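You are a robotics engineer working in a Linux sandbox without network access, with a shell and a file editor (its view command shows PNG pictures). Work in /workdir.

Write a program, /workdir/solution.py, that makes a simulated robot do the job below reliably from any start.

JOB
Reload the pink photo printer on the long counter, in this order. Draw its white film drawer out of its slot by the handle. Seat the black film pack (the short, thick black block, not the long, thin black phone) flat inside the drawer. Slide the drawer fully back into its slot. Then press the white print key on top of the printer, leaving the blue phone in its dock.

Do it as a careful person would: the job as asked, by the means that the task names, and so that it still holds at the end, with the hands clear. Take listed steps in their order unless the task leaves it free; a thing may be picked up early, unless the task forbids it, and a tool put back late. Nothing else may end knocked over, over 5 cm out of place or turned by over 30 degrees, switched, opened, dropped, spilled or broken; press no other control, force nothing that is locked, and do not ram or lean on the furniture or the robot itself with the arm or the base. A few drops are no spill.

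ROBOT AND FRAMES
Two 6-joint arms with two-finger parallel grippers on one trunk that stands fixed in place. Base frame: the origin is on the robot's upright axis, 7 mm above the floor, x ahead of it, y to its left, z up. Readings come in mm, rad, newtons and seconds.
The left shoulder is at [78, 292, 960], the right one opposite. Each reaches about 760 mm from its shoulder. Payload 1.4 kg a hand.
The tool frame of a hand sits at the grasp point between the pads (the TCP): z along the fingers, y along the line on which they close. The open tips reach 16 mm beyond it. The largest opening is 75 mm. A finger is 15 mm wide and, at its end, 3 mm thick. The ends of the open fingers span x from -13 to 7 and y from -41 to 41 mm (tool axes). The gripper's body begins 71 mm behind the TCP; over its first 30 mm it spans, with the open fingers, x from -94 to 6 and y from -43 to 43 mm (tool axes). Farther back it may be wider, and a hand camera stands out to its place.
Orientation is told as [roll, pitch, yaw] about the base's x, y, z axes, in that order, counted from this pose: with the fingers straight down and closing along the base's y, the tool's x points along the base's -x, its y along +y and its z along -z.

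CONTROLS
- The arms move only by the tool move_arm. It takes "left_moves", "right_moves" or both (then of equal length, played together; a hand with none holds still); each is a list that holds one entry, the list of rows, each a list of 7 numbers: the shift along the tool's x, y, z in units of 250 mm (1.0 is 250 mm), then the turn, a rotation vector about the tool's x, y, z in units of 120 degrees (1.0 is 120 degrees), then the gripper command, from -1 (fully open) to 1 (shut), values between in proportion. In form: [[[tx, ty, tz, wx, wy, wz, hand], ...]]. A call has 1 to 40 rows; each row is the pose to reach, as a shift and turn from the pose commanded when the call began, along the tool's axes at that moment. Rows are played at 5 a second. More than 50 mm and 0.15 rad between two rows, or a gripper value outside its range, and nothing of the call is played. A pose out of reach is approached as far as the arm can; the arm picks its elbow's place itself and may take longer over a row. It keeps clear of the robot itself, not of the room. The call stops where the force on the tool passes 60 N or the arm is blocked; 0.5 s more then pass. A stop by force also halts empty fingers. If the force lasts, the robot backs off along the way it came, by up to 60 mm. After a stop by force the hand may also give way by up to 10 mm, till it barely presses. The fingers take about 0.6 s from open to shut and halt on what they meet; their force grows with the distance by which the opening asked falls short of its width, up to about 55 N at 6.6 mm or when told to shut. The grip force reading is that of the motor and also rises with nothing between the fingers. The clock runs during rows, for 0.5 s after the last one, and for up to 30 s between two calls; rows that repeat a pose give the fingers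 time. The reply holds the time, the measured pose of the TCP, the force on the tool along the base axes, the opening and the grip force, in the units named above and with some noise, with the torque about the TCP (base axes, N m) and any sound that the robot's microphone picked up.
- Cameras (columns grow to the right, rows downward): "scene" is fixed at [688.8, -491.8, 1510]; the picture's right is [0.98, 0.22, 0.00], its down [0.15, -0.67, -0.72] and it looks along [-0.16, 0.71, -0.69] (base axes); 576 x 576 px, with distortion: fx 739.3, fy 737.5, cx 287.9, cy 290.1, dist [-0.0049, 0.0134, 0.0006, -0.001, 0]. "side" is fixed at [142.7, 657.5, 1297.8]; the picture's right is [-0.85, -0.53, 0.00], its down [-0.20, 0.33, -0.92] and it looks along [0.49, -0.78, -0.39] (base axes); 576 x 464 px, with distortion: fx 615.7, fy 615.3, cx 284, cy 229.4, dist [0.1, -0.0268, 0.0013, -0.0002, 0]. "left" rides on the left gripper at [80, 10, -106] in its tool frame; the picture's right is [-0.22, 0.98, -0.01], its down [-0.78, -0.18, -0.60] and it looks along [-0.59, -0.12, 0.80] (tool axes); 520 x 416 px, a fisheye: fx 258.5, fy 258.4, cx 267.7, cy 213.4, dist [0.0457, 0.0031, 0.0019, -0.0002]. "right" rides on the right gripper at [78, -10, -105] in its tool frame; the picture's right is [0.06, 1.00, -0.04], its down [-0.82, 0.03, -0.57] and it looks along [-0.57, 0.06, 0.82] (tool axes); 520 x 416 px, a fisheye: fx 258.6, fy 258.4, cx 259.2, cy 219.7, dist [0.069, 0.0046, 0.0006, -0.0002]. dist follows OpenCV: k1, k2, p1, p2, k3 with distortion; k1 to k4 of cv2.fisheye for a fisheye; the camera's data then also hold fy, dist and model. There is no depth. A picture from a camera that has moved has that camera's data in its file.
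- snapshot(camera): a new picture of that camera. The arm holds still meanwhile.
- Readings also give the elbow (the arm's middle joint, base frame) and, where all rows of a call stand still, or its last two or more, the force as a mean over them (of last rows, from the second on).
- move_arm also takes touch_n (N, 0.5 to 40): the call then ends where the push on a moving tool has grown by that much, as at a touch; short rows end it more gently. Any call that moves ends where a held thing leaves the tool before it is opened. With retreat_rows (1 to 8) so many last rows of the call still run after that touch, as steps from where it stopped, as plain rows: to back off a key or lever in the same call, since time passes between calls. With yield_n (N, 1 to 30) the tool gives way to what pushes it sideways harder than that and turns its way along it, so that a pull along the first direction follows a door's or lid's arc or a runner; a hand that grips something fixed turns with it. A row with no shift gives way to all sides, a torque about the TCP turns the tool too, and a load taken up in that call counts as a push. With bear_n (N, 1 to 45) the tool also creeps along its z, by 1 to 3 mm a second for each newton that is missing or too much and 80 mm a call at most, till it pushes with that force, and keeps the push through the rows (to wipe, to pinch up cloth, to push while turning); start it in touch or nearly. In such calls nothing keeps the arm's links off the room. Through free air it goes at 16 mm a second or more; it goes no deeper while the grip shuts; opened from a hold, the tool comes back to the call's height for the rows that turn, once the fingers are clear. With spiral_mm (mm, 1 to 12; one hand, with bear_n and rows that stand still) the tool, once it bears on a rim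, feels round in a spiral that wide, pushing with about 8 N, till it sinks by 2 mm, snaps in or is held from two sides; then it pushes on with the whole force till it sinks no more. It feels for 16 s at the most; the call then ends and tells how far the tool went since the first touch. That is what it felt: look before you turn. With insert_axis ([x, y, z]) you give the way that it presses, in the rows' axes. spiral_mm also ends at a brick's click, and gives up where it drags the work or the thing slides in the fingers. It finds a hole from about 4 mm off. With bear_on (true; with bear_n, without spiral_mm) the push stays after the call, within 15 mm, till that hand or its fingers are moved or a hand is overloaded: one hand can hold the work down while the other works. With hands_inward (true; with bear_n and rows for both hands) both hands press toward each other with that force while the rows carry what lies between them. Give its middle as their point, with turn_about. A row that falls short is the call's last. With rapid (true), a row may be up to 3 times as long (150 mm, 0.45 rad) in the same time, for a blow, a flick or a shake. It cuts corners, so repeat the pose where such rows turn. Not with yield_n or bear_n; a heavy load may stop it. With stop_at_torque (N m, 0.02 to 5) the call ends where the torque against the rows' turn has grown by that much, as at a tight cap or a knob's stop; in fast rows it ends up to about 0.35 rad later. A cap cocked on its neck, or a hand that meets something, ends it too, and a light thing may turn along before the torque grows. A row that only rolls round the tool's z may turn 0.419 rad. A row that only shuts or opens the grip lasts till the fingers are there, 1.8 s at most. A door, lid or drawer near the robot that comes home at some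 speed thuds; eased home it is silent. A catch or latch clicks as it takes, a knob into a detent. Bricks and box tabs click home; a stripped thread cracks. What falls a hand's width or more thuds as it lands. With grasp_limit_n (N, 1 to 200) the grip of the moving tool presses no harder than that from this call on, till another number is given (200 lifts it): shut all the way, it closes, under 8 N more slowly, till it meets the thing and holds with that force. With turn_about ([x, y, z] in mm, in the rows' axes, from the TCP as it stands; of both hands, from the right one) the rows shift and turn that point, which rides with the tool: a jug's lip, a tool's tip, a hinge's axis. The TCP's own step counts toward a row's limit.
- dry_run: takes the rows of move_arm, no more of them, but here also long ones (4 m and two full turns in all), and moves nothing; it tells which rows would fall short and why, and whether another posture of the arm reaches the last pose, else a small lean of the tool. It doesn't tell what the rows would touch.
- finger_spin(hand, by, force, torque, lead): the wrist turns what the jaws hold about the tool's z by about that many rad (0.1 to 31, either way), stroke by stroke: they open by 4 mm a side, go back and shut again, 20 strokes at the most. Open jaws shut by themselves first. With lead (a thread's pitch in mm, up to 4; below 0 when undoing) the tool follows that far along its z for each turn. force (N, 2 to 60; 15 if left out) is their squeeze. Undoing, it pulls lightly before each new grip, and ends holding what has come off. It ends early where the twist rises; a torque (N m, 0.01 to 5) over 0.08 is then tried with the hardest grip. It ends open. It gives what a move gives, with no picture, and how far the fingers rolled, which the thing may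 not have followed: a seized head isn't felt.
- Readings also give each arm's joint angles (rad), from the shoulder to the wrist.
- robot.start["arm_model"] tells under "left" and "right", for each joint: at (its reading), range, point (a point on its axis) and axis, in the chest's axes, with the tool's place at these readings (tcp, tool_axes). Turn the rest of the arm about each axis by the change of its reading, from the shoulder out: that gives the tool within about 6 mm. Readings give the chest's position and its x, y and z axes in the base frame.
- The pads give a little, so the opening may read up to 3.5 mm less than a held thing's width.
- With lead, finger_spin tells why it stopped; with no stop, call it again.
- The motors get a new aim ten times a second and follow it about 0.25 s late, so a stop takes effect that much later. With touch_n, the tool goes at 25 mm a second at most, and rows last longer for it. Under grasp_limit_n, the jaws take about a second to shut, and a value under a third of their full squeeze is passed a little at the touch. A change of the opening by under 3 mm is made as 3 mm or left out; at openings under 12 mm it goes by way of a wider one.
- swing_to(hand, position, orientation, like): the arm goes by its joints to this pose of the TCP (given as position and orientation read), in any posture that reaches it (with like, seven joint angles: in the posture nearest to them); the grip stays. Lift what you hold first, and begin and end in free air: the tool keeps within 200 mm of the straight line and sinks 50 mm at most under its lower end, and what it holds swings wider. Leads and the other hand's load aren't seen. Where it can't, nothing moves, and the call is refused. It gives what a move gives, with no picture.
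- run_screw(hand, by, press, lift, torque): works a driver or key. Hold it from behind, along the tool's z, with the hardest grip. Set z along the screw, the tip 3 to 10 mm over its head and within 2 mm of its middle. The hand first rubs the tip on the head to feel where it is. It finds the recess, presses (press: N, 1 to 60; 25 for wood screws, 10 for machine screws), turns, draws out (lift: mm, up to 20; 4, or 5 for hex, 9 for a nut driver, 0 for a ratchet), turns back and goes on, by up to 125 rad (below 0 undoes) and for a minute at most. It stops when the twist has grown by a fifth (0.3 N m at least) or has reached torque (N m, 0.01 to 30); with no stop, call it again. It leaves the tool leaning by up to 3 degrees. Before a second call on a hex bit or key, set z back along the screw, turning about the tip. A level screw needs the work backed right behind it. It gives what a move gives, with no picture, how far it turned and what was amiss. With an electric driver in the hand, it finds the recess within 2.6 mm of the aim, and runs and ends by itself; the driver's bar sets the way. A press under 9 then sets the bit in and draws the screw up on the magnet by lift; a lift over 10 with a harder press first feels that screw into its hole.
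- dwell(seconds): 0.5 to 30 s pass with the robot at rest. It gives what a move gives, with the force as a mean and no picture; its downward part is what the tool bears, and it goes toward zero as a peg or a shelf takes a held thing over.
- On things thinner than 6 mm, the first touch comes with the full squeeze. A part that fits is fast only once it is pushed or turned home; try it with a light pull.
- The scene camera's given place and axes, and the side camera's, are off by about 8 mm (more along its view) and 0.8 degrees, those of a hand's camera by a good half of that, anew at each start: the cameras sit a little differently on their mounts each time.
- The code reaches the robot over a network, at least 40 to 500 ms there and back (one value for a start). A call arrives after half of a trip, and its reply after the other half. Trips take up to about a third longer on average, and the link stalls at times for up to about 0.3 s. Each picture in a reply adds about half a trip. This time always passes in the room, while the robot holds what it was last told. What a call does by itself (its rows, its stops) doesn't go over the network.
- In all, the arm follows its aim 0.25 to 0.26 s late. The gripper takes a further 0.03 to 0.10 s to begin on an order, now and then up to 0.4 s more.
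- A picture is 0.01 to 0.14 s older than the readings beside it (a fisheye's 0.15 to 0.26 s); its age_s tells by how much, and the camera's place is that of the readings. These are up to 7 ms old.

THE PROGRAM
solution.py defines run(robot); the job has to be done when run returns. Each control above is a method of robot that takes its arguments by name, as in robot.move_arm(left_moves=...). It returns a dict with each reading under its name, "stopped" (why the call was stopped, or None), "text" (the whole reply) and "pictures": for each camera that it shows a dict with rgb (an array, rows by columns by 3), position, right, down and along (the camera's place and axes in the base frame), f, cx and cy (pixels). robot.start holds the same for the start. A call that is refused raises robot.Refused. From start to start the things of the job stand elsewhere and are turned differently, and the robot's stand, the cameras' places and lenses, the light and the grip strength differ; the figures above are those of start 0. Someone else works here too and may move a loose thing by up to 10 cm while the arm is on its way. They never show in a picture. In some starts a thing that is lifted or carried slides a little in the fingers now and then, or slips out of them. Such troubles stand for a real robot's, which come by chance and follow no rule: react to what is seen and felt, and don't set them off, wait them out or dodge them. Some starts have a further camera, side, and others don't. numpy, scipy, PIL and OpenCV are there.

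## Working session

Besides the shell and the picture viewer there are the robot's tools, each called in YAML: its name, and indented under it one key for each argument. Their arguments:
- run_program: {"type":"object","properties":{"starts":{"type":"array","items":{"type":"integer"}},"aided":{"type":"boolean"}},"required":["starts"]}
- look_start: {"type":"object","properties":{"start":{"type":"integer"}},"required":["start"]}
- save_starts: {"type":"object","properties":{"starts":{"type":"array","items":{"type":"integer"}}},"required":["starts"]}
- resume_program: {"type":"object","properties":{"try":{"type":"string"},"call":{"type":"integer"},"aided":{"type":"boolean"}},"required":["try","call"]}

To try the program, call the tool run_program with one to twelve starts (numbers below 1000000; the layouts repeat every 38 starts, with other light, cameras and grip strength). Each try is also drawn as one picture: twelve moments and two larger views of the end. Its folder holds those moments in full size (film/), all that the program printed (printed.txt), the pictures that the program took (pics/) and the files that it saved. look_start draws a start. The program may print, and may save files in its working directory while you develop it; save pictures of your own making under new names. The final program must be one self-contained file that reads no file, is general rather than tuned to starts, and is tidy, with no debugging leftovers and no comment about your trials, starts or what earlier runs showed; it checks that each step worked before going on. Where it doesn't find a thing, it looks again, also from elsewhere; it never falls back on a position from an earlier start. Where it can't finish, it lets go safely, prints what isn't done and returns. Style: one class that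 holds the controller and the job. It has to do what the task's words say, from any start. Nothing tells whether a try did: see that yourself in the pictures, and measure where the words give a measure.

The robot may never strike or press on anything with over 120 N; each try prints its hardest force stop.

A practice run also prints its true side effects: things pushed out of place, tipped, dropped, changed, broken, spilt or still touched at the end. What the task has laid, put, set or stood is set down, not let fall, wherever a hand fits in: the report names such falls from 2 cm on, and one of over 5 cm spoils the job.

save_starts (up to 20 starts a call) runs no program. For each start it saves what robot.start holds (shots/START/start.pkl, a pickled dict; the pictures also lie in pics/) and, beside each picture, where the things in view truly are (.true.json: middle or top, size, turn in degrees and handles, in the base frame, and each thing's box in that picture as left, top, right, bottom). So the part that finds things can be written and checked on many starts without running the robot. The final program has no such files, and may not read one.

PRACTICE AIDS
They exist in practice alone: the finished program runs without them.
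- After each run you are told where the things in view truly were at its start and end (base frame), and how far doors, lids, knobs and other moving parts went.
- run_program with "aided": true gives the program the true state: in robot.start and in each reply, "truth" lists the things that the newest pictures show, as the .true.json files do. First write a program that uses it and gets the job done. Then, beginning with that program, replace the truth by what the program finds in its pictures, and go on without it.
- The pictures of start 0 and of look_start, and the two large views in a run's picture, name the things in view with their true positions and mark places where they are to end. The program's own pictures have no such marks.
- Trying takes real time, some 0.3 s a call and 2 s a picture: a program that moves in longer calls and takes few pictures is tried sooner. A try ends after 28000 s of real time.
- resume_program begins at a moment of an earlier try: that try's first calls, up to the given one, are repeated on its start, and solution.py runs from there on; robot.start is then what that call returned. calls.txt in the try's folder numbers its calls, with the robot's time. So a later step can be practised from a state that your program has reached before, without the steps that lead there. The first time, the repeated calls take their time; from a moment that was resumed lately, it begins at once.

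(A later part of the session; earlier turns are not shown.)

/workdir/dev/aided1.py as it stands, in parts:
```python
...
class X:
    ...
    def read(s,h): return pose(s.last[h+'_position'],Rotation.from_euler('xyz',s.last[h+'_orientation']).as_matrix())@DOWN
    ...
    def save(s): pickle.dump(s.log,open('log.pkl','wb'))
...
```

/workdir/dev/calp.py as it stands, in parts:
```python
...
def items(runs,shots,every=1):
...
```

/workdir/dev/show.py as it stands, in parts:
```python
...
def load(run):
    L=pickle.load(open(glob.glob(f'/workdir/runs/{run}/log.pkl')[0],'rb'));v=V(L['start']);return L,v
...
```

run_program:
  starts: [4817,90263]

```text
start 4817: the program ran to its end; ended at 152 s after 109 calls; force stops 0; side effects: none; picture: runs/057_start4817/film.png
truly, at the start (base frame, mm): film drawer middle [761.0, -83.0, 818.0], slid to 0.0 (shut 0.0, open 110.0); film pack middle [527.0, -177.0, 809.0], turned -3.0 degrees; photo printer print key middle [733.0, -126.0, 864.0], slid to -0.0 (shut 0.0, open 3.0); trip form middle [618.0, 354.0, 801.0], its own corners [[699.0, 454.0, 801.0], [551.0, 464.0, 801.0], [537.0, 255.0, 801.0], [685.0, 245.0, 801.0]], 100% lying open; mobile phone middle [519.0, -480.0, 805.0], turned 121.0 degrees
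truly, at the end (base frame, mm): film drawer middle [762.0, -83.0, 818.0], slid to 0.0 (shut 0.0, open 110.0); film pack middle [762.0, -83.0, 822.0], turned -97.0 degrees; photo printer print key middle [734.0, -126.0, 864.0], slid to -0.0 (shut 0.0, open 3.0); mobile phone middle [519.0, -480.0, 805.0], turned 121.0 degrees; card pouch middle [483.0, -597.0, 801.0], turned 84.0 degrees; trip form middle [618.0, 354.0, 801.0], its own corners [[699.0, 454.0, 801.0], [551.0, 464.0, 801.0], [537.0, 255.0, 801.0], [685.0, 245.0, 801.0]], 100% lying open; card pouch middle [470.0, -726.0, 801.0], turned 84.0 degrees; paper stack middle [664.0, 611.0, 807.0], turned -11.0 degrees; printer bed middle [745.0, -568.0, 861.0], slid to 0.0 (shut -50.0, open 65.0); filament printer switch middle [633.0, -728.0, 851.0], slid to 0.0 (shut 0.0, open 12.0)
truly, parts that move: film drawer slides from 0 (shut) to 110 (open) mm: 0 at the start, 0 to 110 on the way, 0 at the end; photo printer print key slides from 0 (shut) to 3 (open) mm: -0 at the start, -0 to 3 on the way, -0 at the end; second counter top drawer slides from 0 (shut) to 448 (open) mm: 0 at the start, 0 to 0 on the way, 0 at the end; printer bed slides from -50 (shut) to 65 (open) mm: 0 at the start, 0 to 0 on the way, 0 at the end; printer gantry slides from 0 (shut) to 66 (open) mm: 0.1 at the start, 0.1 to 0.1 on the way, 0.1 at the end; print head slides from -65 (shut) to 80 (open) mm: 0 at the start, 0 to 0 on the way, 0 at the end; filament printer switch slides from 0 (shut) to 12 (open) mm: 0 at the start, 0 to 0 on the way, 0 at the end
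Done: find the printer and the pack
Done: draw out the drawer
Done: seat the film pack
Done: shut the drawer
Done: press the print key

start 90263: the program ran to its end; ended at 277 s after 191 calls; force stops 0; side effects: none; picture: runs/057_start90263/film.png
truly, at the start (base frame, mm): film drawer middle [767.0, 88.0, 817.0], slid to 0.0 (shut 0.0, open 110.0); film pack middle [590.0, -108.0, 808.0], turned -109.0 degrees; film drawer top [770.0, 88.0, 812.0], turned -85.0 degrees; photo printer print key middle [747.0, 40.0, 863.0], slid to -0.0 (shut 0.0, open 3.0)
truly, at the end (base frame, mm): film drawer middle [769.0, 90.0, 817.0], slid to 0.0 (shut 0.0, open 110.0); film pack middle [771.0, 91.0, 821.0], turned -87.0 degrees; film drawer top [773.0, 91.0, 812.0], turned -87.0 degrees; photo printer print key middle [748.0, 43.0, 863.0], slid to -0.0 (shut 0.0, open 3.0); trip form middle [541.0, 489.0, 800.0], its own corners [[601.0, 602.0, 800.0], [455.0, 583.0, 800.0], [482.0, 375.0, 800.0], [628.0, 394.0, 800.0]], 100% lying open; card pouch middle [593.0, -471.0, 800.0], turned 95.0 degrees; mobile phone middle [612.0, -349.0, 804.0], turned 95.0 degrees; card pouch middle [605.0, -600.0, 800.0], turned 95.0 degrees
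truly, parts that move: film drawer slides from 0 (shut) to 110 (open) mm: 0 at the start, 0 to 110 on the way, 0 at the end; photo printer print key slides from 0 (shut) to 3 (open) mm: -0 at the start, -0 to 3 on the way, -0 at the end; second counter top drawer slides from 0 (shut) to 448 (open) mm: 0 at the start, 0 to 0 on the way, 0 at the end; printer bed slides from -50 (shut) to 65 (open) mm: 0 at the start, 0 to 0 on the way, 0 at the end; printer gantry slides from 0 (shut) to 66 (open) mm: 0.1 at the start, 0.1 to 0.1 on the way, 0.1 at the end; print head slides from -65 (shut) to 80 (open) mm: 0 at the start, 0 to 0 on the way, 0 at the end; laminator switch slides from 0 (shut) to 12 (open) mm: 0 at the start, 0 to 0 on the way, 0 at the end
Done: find the printer and the pack
Done: draw out the drawer
Done: seat the film pack
Done: shut the drawer
Done: press the print key
```

```bash
cd /workdir && for s in 34 35 36 37; do echo "== $s"; grep -v 'move_arm$\|snapshot$' runs/056_start$s/calls.txt; done; ls runs/056_start34/film
```

```text
== 34
== 35
== 36
== 37
00_0s.png
01_19s.png
02_33s.png
03_43s.png
04_54s.png
05_72s.png
06_84s.png
07_104s.png
08_115s.png
09_126s.png
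10_144s.png
11_167s.png
```

```bash
cd /workdir && cat > /tmp/sheet.py <<'E'
import glob, json, numpy as np
from PIL import Image, ImageDraw
runs={'055_start30':(766,107,821),'055_start31':(769,-44,809),'055_start32':(781,24,822),'055_start33':(762,68,821),'056_start34':(778,85,823),'056_start35':(769,-19,808),'056_start36':(784,143,823),'056_start37':(783,-65,822),'057_start4817':(762,-83,818),'057_start90263':(769,90,817)}
W=300
sheet=Image.new('RGB',(5*W,4*W))
for i,(r,p) in enumerate(runs.items()):
    fs=sorted(glob.glob(f'runs/{r}/film/*.png'))
    c=json.load(open(f'runs/{r}/pics/000_scene.json'))
    d=np.array(p)+[0,0,20]-np.array(c['position'])
    z=d@np.array(c['along']); u=c['cx']+c['f']*(d@np.array(c['right']))/z; v=c['cy']+c['f']*(d@np.array(c['down']))/z
    for k,f in enumerate((fs[0],fs[-1])):
        im=Image.open(f).convert('RGB'); s=im.width/Image.open(f'runs/{r}/pics/000_scene.png').width
        cr=im.crop((int((u-85)*s),int((v-85)*s),int((u+85)*s),int((v+85)*s))).resize((W,W),Image.LANCZOS)
        ImageDraw.Draw(cr).text((4,4),r[4:]+(' begin' if k==0 else ' end'),fill=(255,255,0))
        sheet.paste(cr,((i%5)*W,((i//5)*2+k)*W))
sheet.save('/tmp/last_ten.png')
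E
python3 /tmp/sheet.py; for s in 4817 90263; do echo "== $s"; grep -v 'move_arm$\|snapshot$' runs/057_start$s/calls.txt; done; cmp solution.py runs/057_start90263/solution.py && cmp solution.py final_052.py && echo same; grep -n 'open(\|truth\|imwrite\|\.save(' solution.py
```

```text
== 4817
== 90263
same
```

View /tmp/last_ten.png

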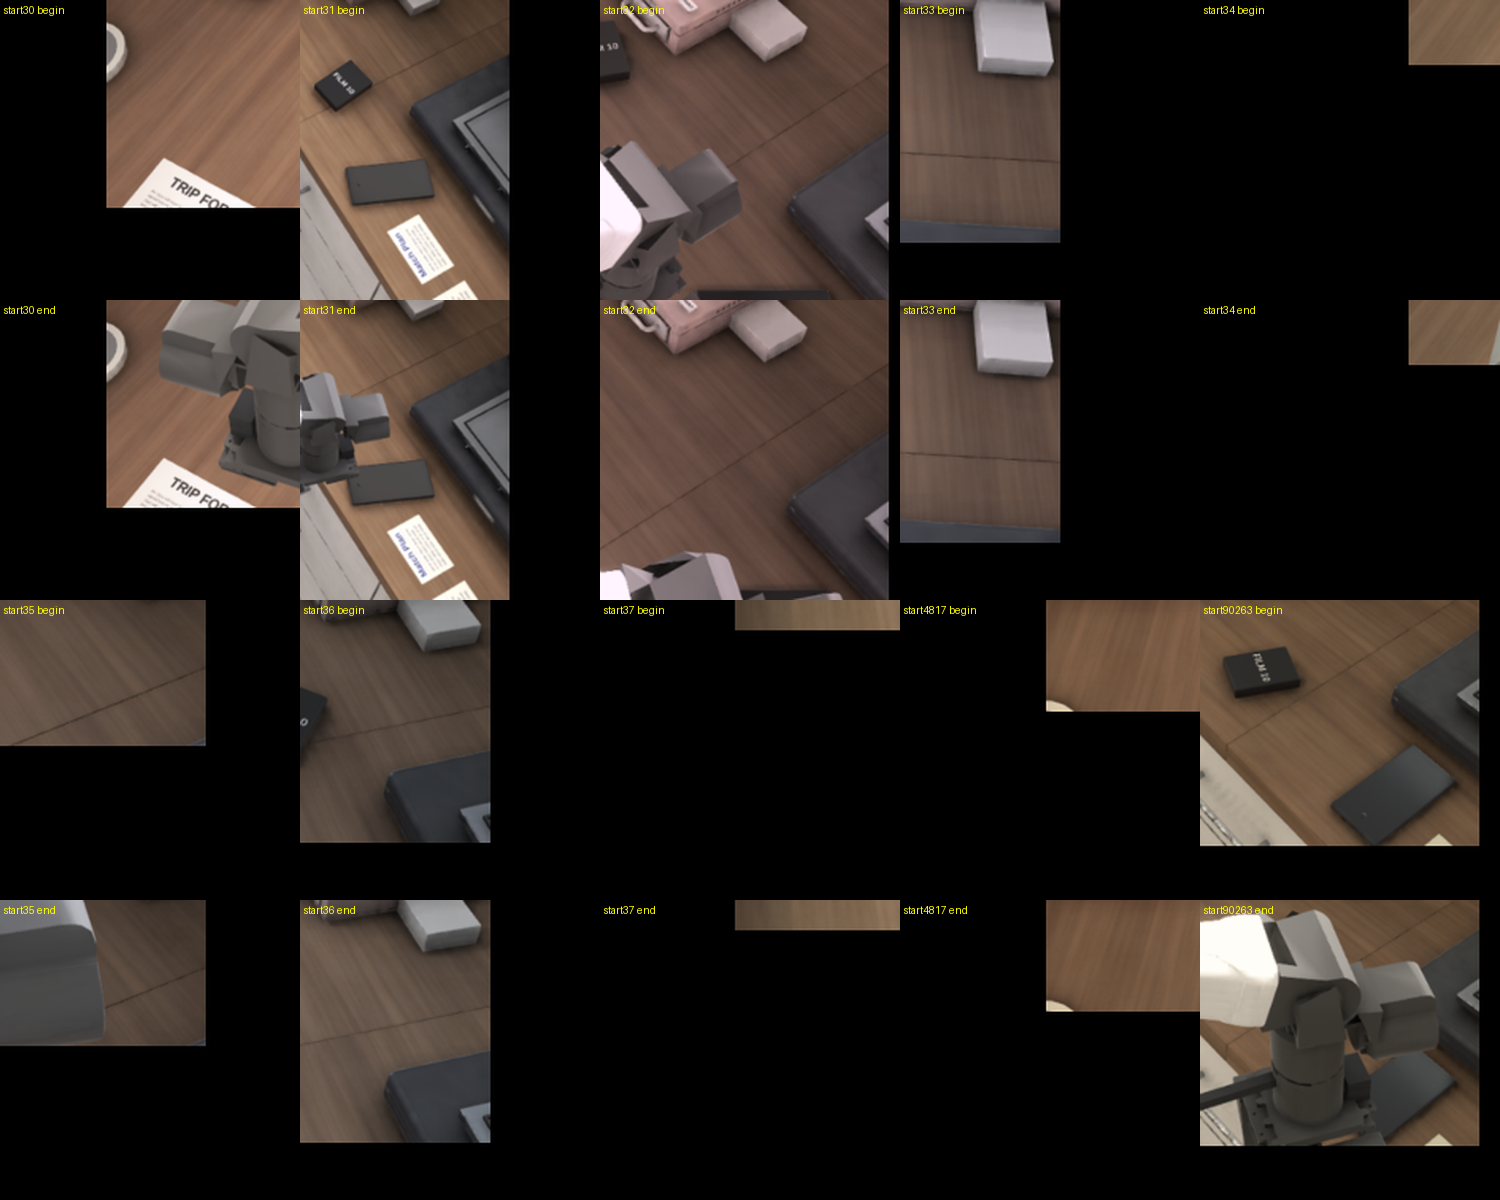

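```bash
cd /workdir && cat runs/055_start31/pics/000_scene.json; echo; python3 -c "
from PIL import Image
import glob
for r in ['055_start30','055_start31']:
    print(Image.open(f'runs/{r}/pics/000_scene.png').size, Image.open(sorted(glob.glob(f'runs/{r}/film/*.png'))[0]).size)"
```

```text
{"position": [-31.0, -802.0, 2244.2], "right": [0.8647, -0.5024, 0.0], "down": [-0.4031, -0.6938, -0.5968], "along": [0.2998, 0.516, -0.8024], "f": 786.2, "cx": 296.4, "cy": 276.5, "fy": 785.8, "dist": [-0.0461, 0.0099, -0.0001, -0.0012, 0], "model": "radial", "age_s": 0.031}
(576, 576) (640, 400)
(576, 576) (640, 400)
```

```bash
cd /workdir && python3 - <<'E'
s=open('/tmp/sheet.py').read()
s=s.replace("s=im.width/Image.open(f'runs/{r}/pics/000_scene.png').width","w0,h0=Image.open(f'runs/{r}/pics/000_scene.png').size; s=min(im.width/w0,im.height/h0); ox=(im.width-w0*s)/2; oy=(im.height-h0*s)/2; R=150*c['f']/z")
s=s.replace("(int((u-85)*s),int((v-85)*s),int((u+85)*s),int((v+85)*s))","(int((u-R)*s+ox),int((v-R)*s+oy),int((u+R)*s+ox),int((v+R)*s+oy))")
exec(s)
E
```

```text
(no output)
```

View /tmp/last_ten.png

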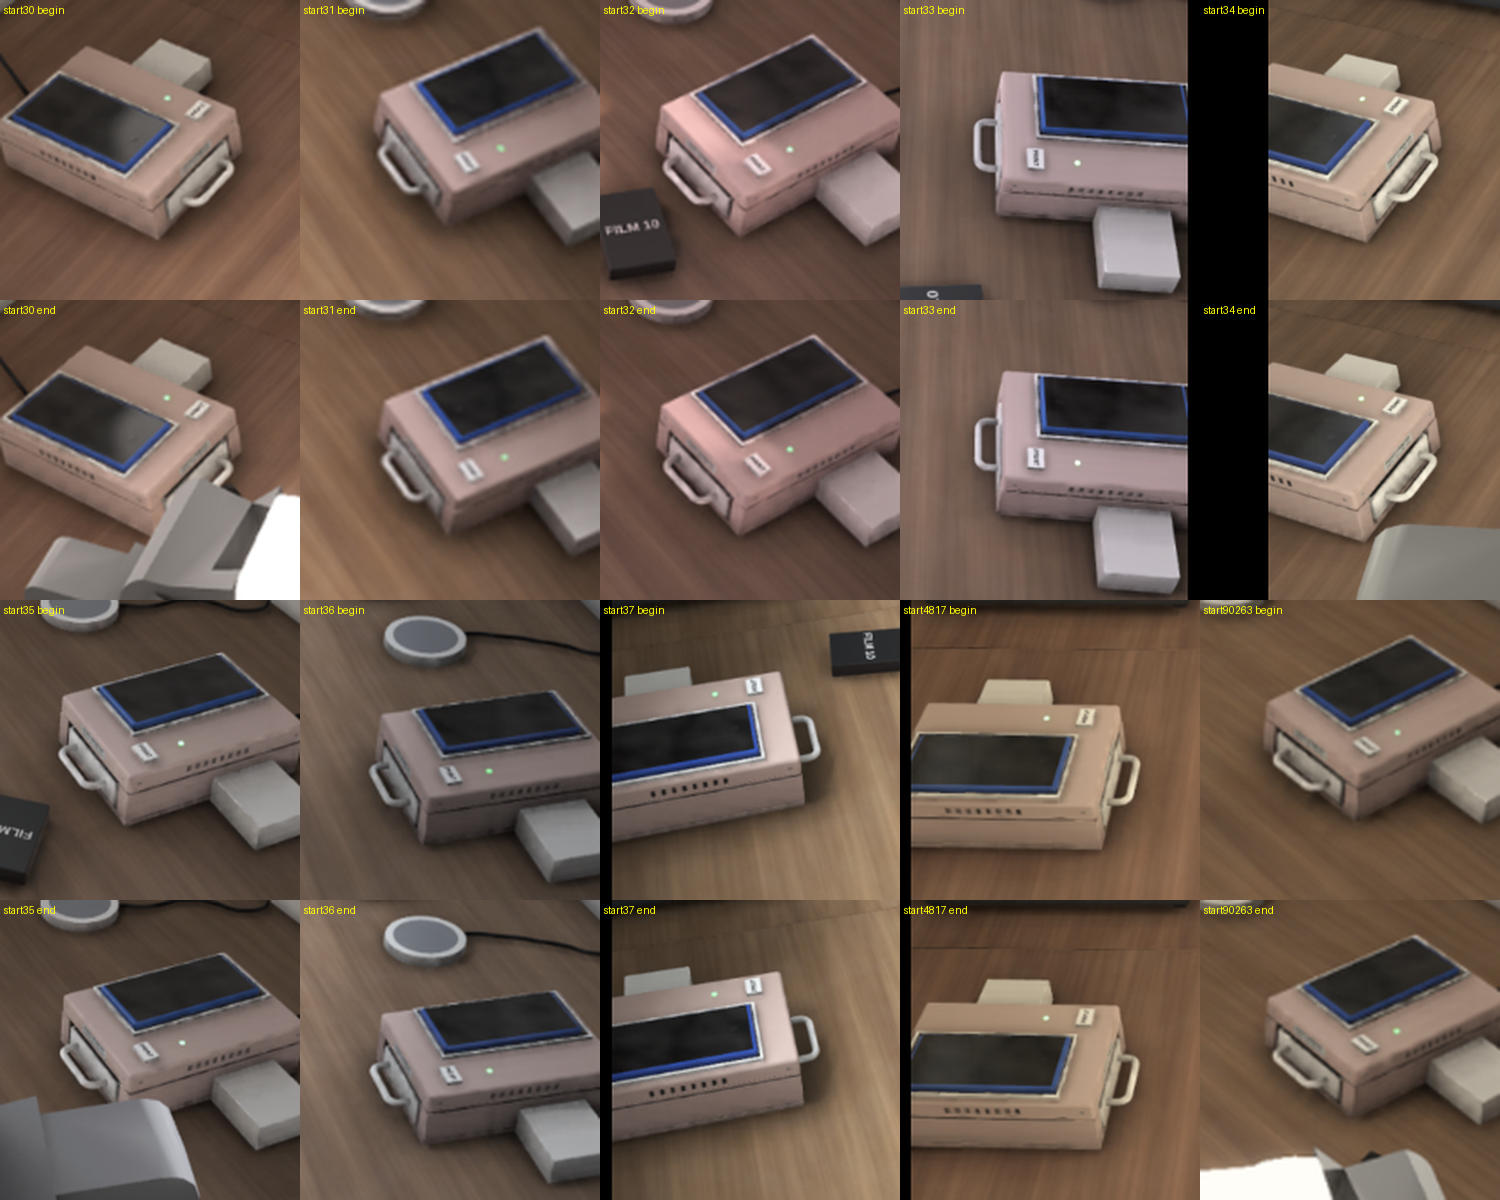

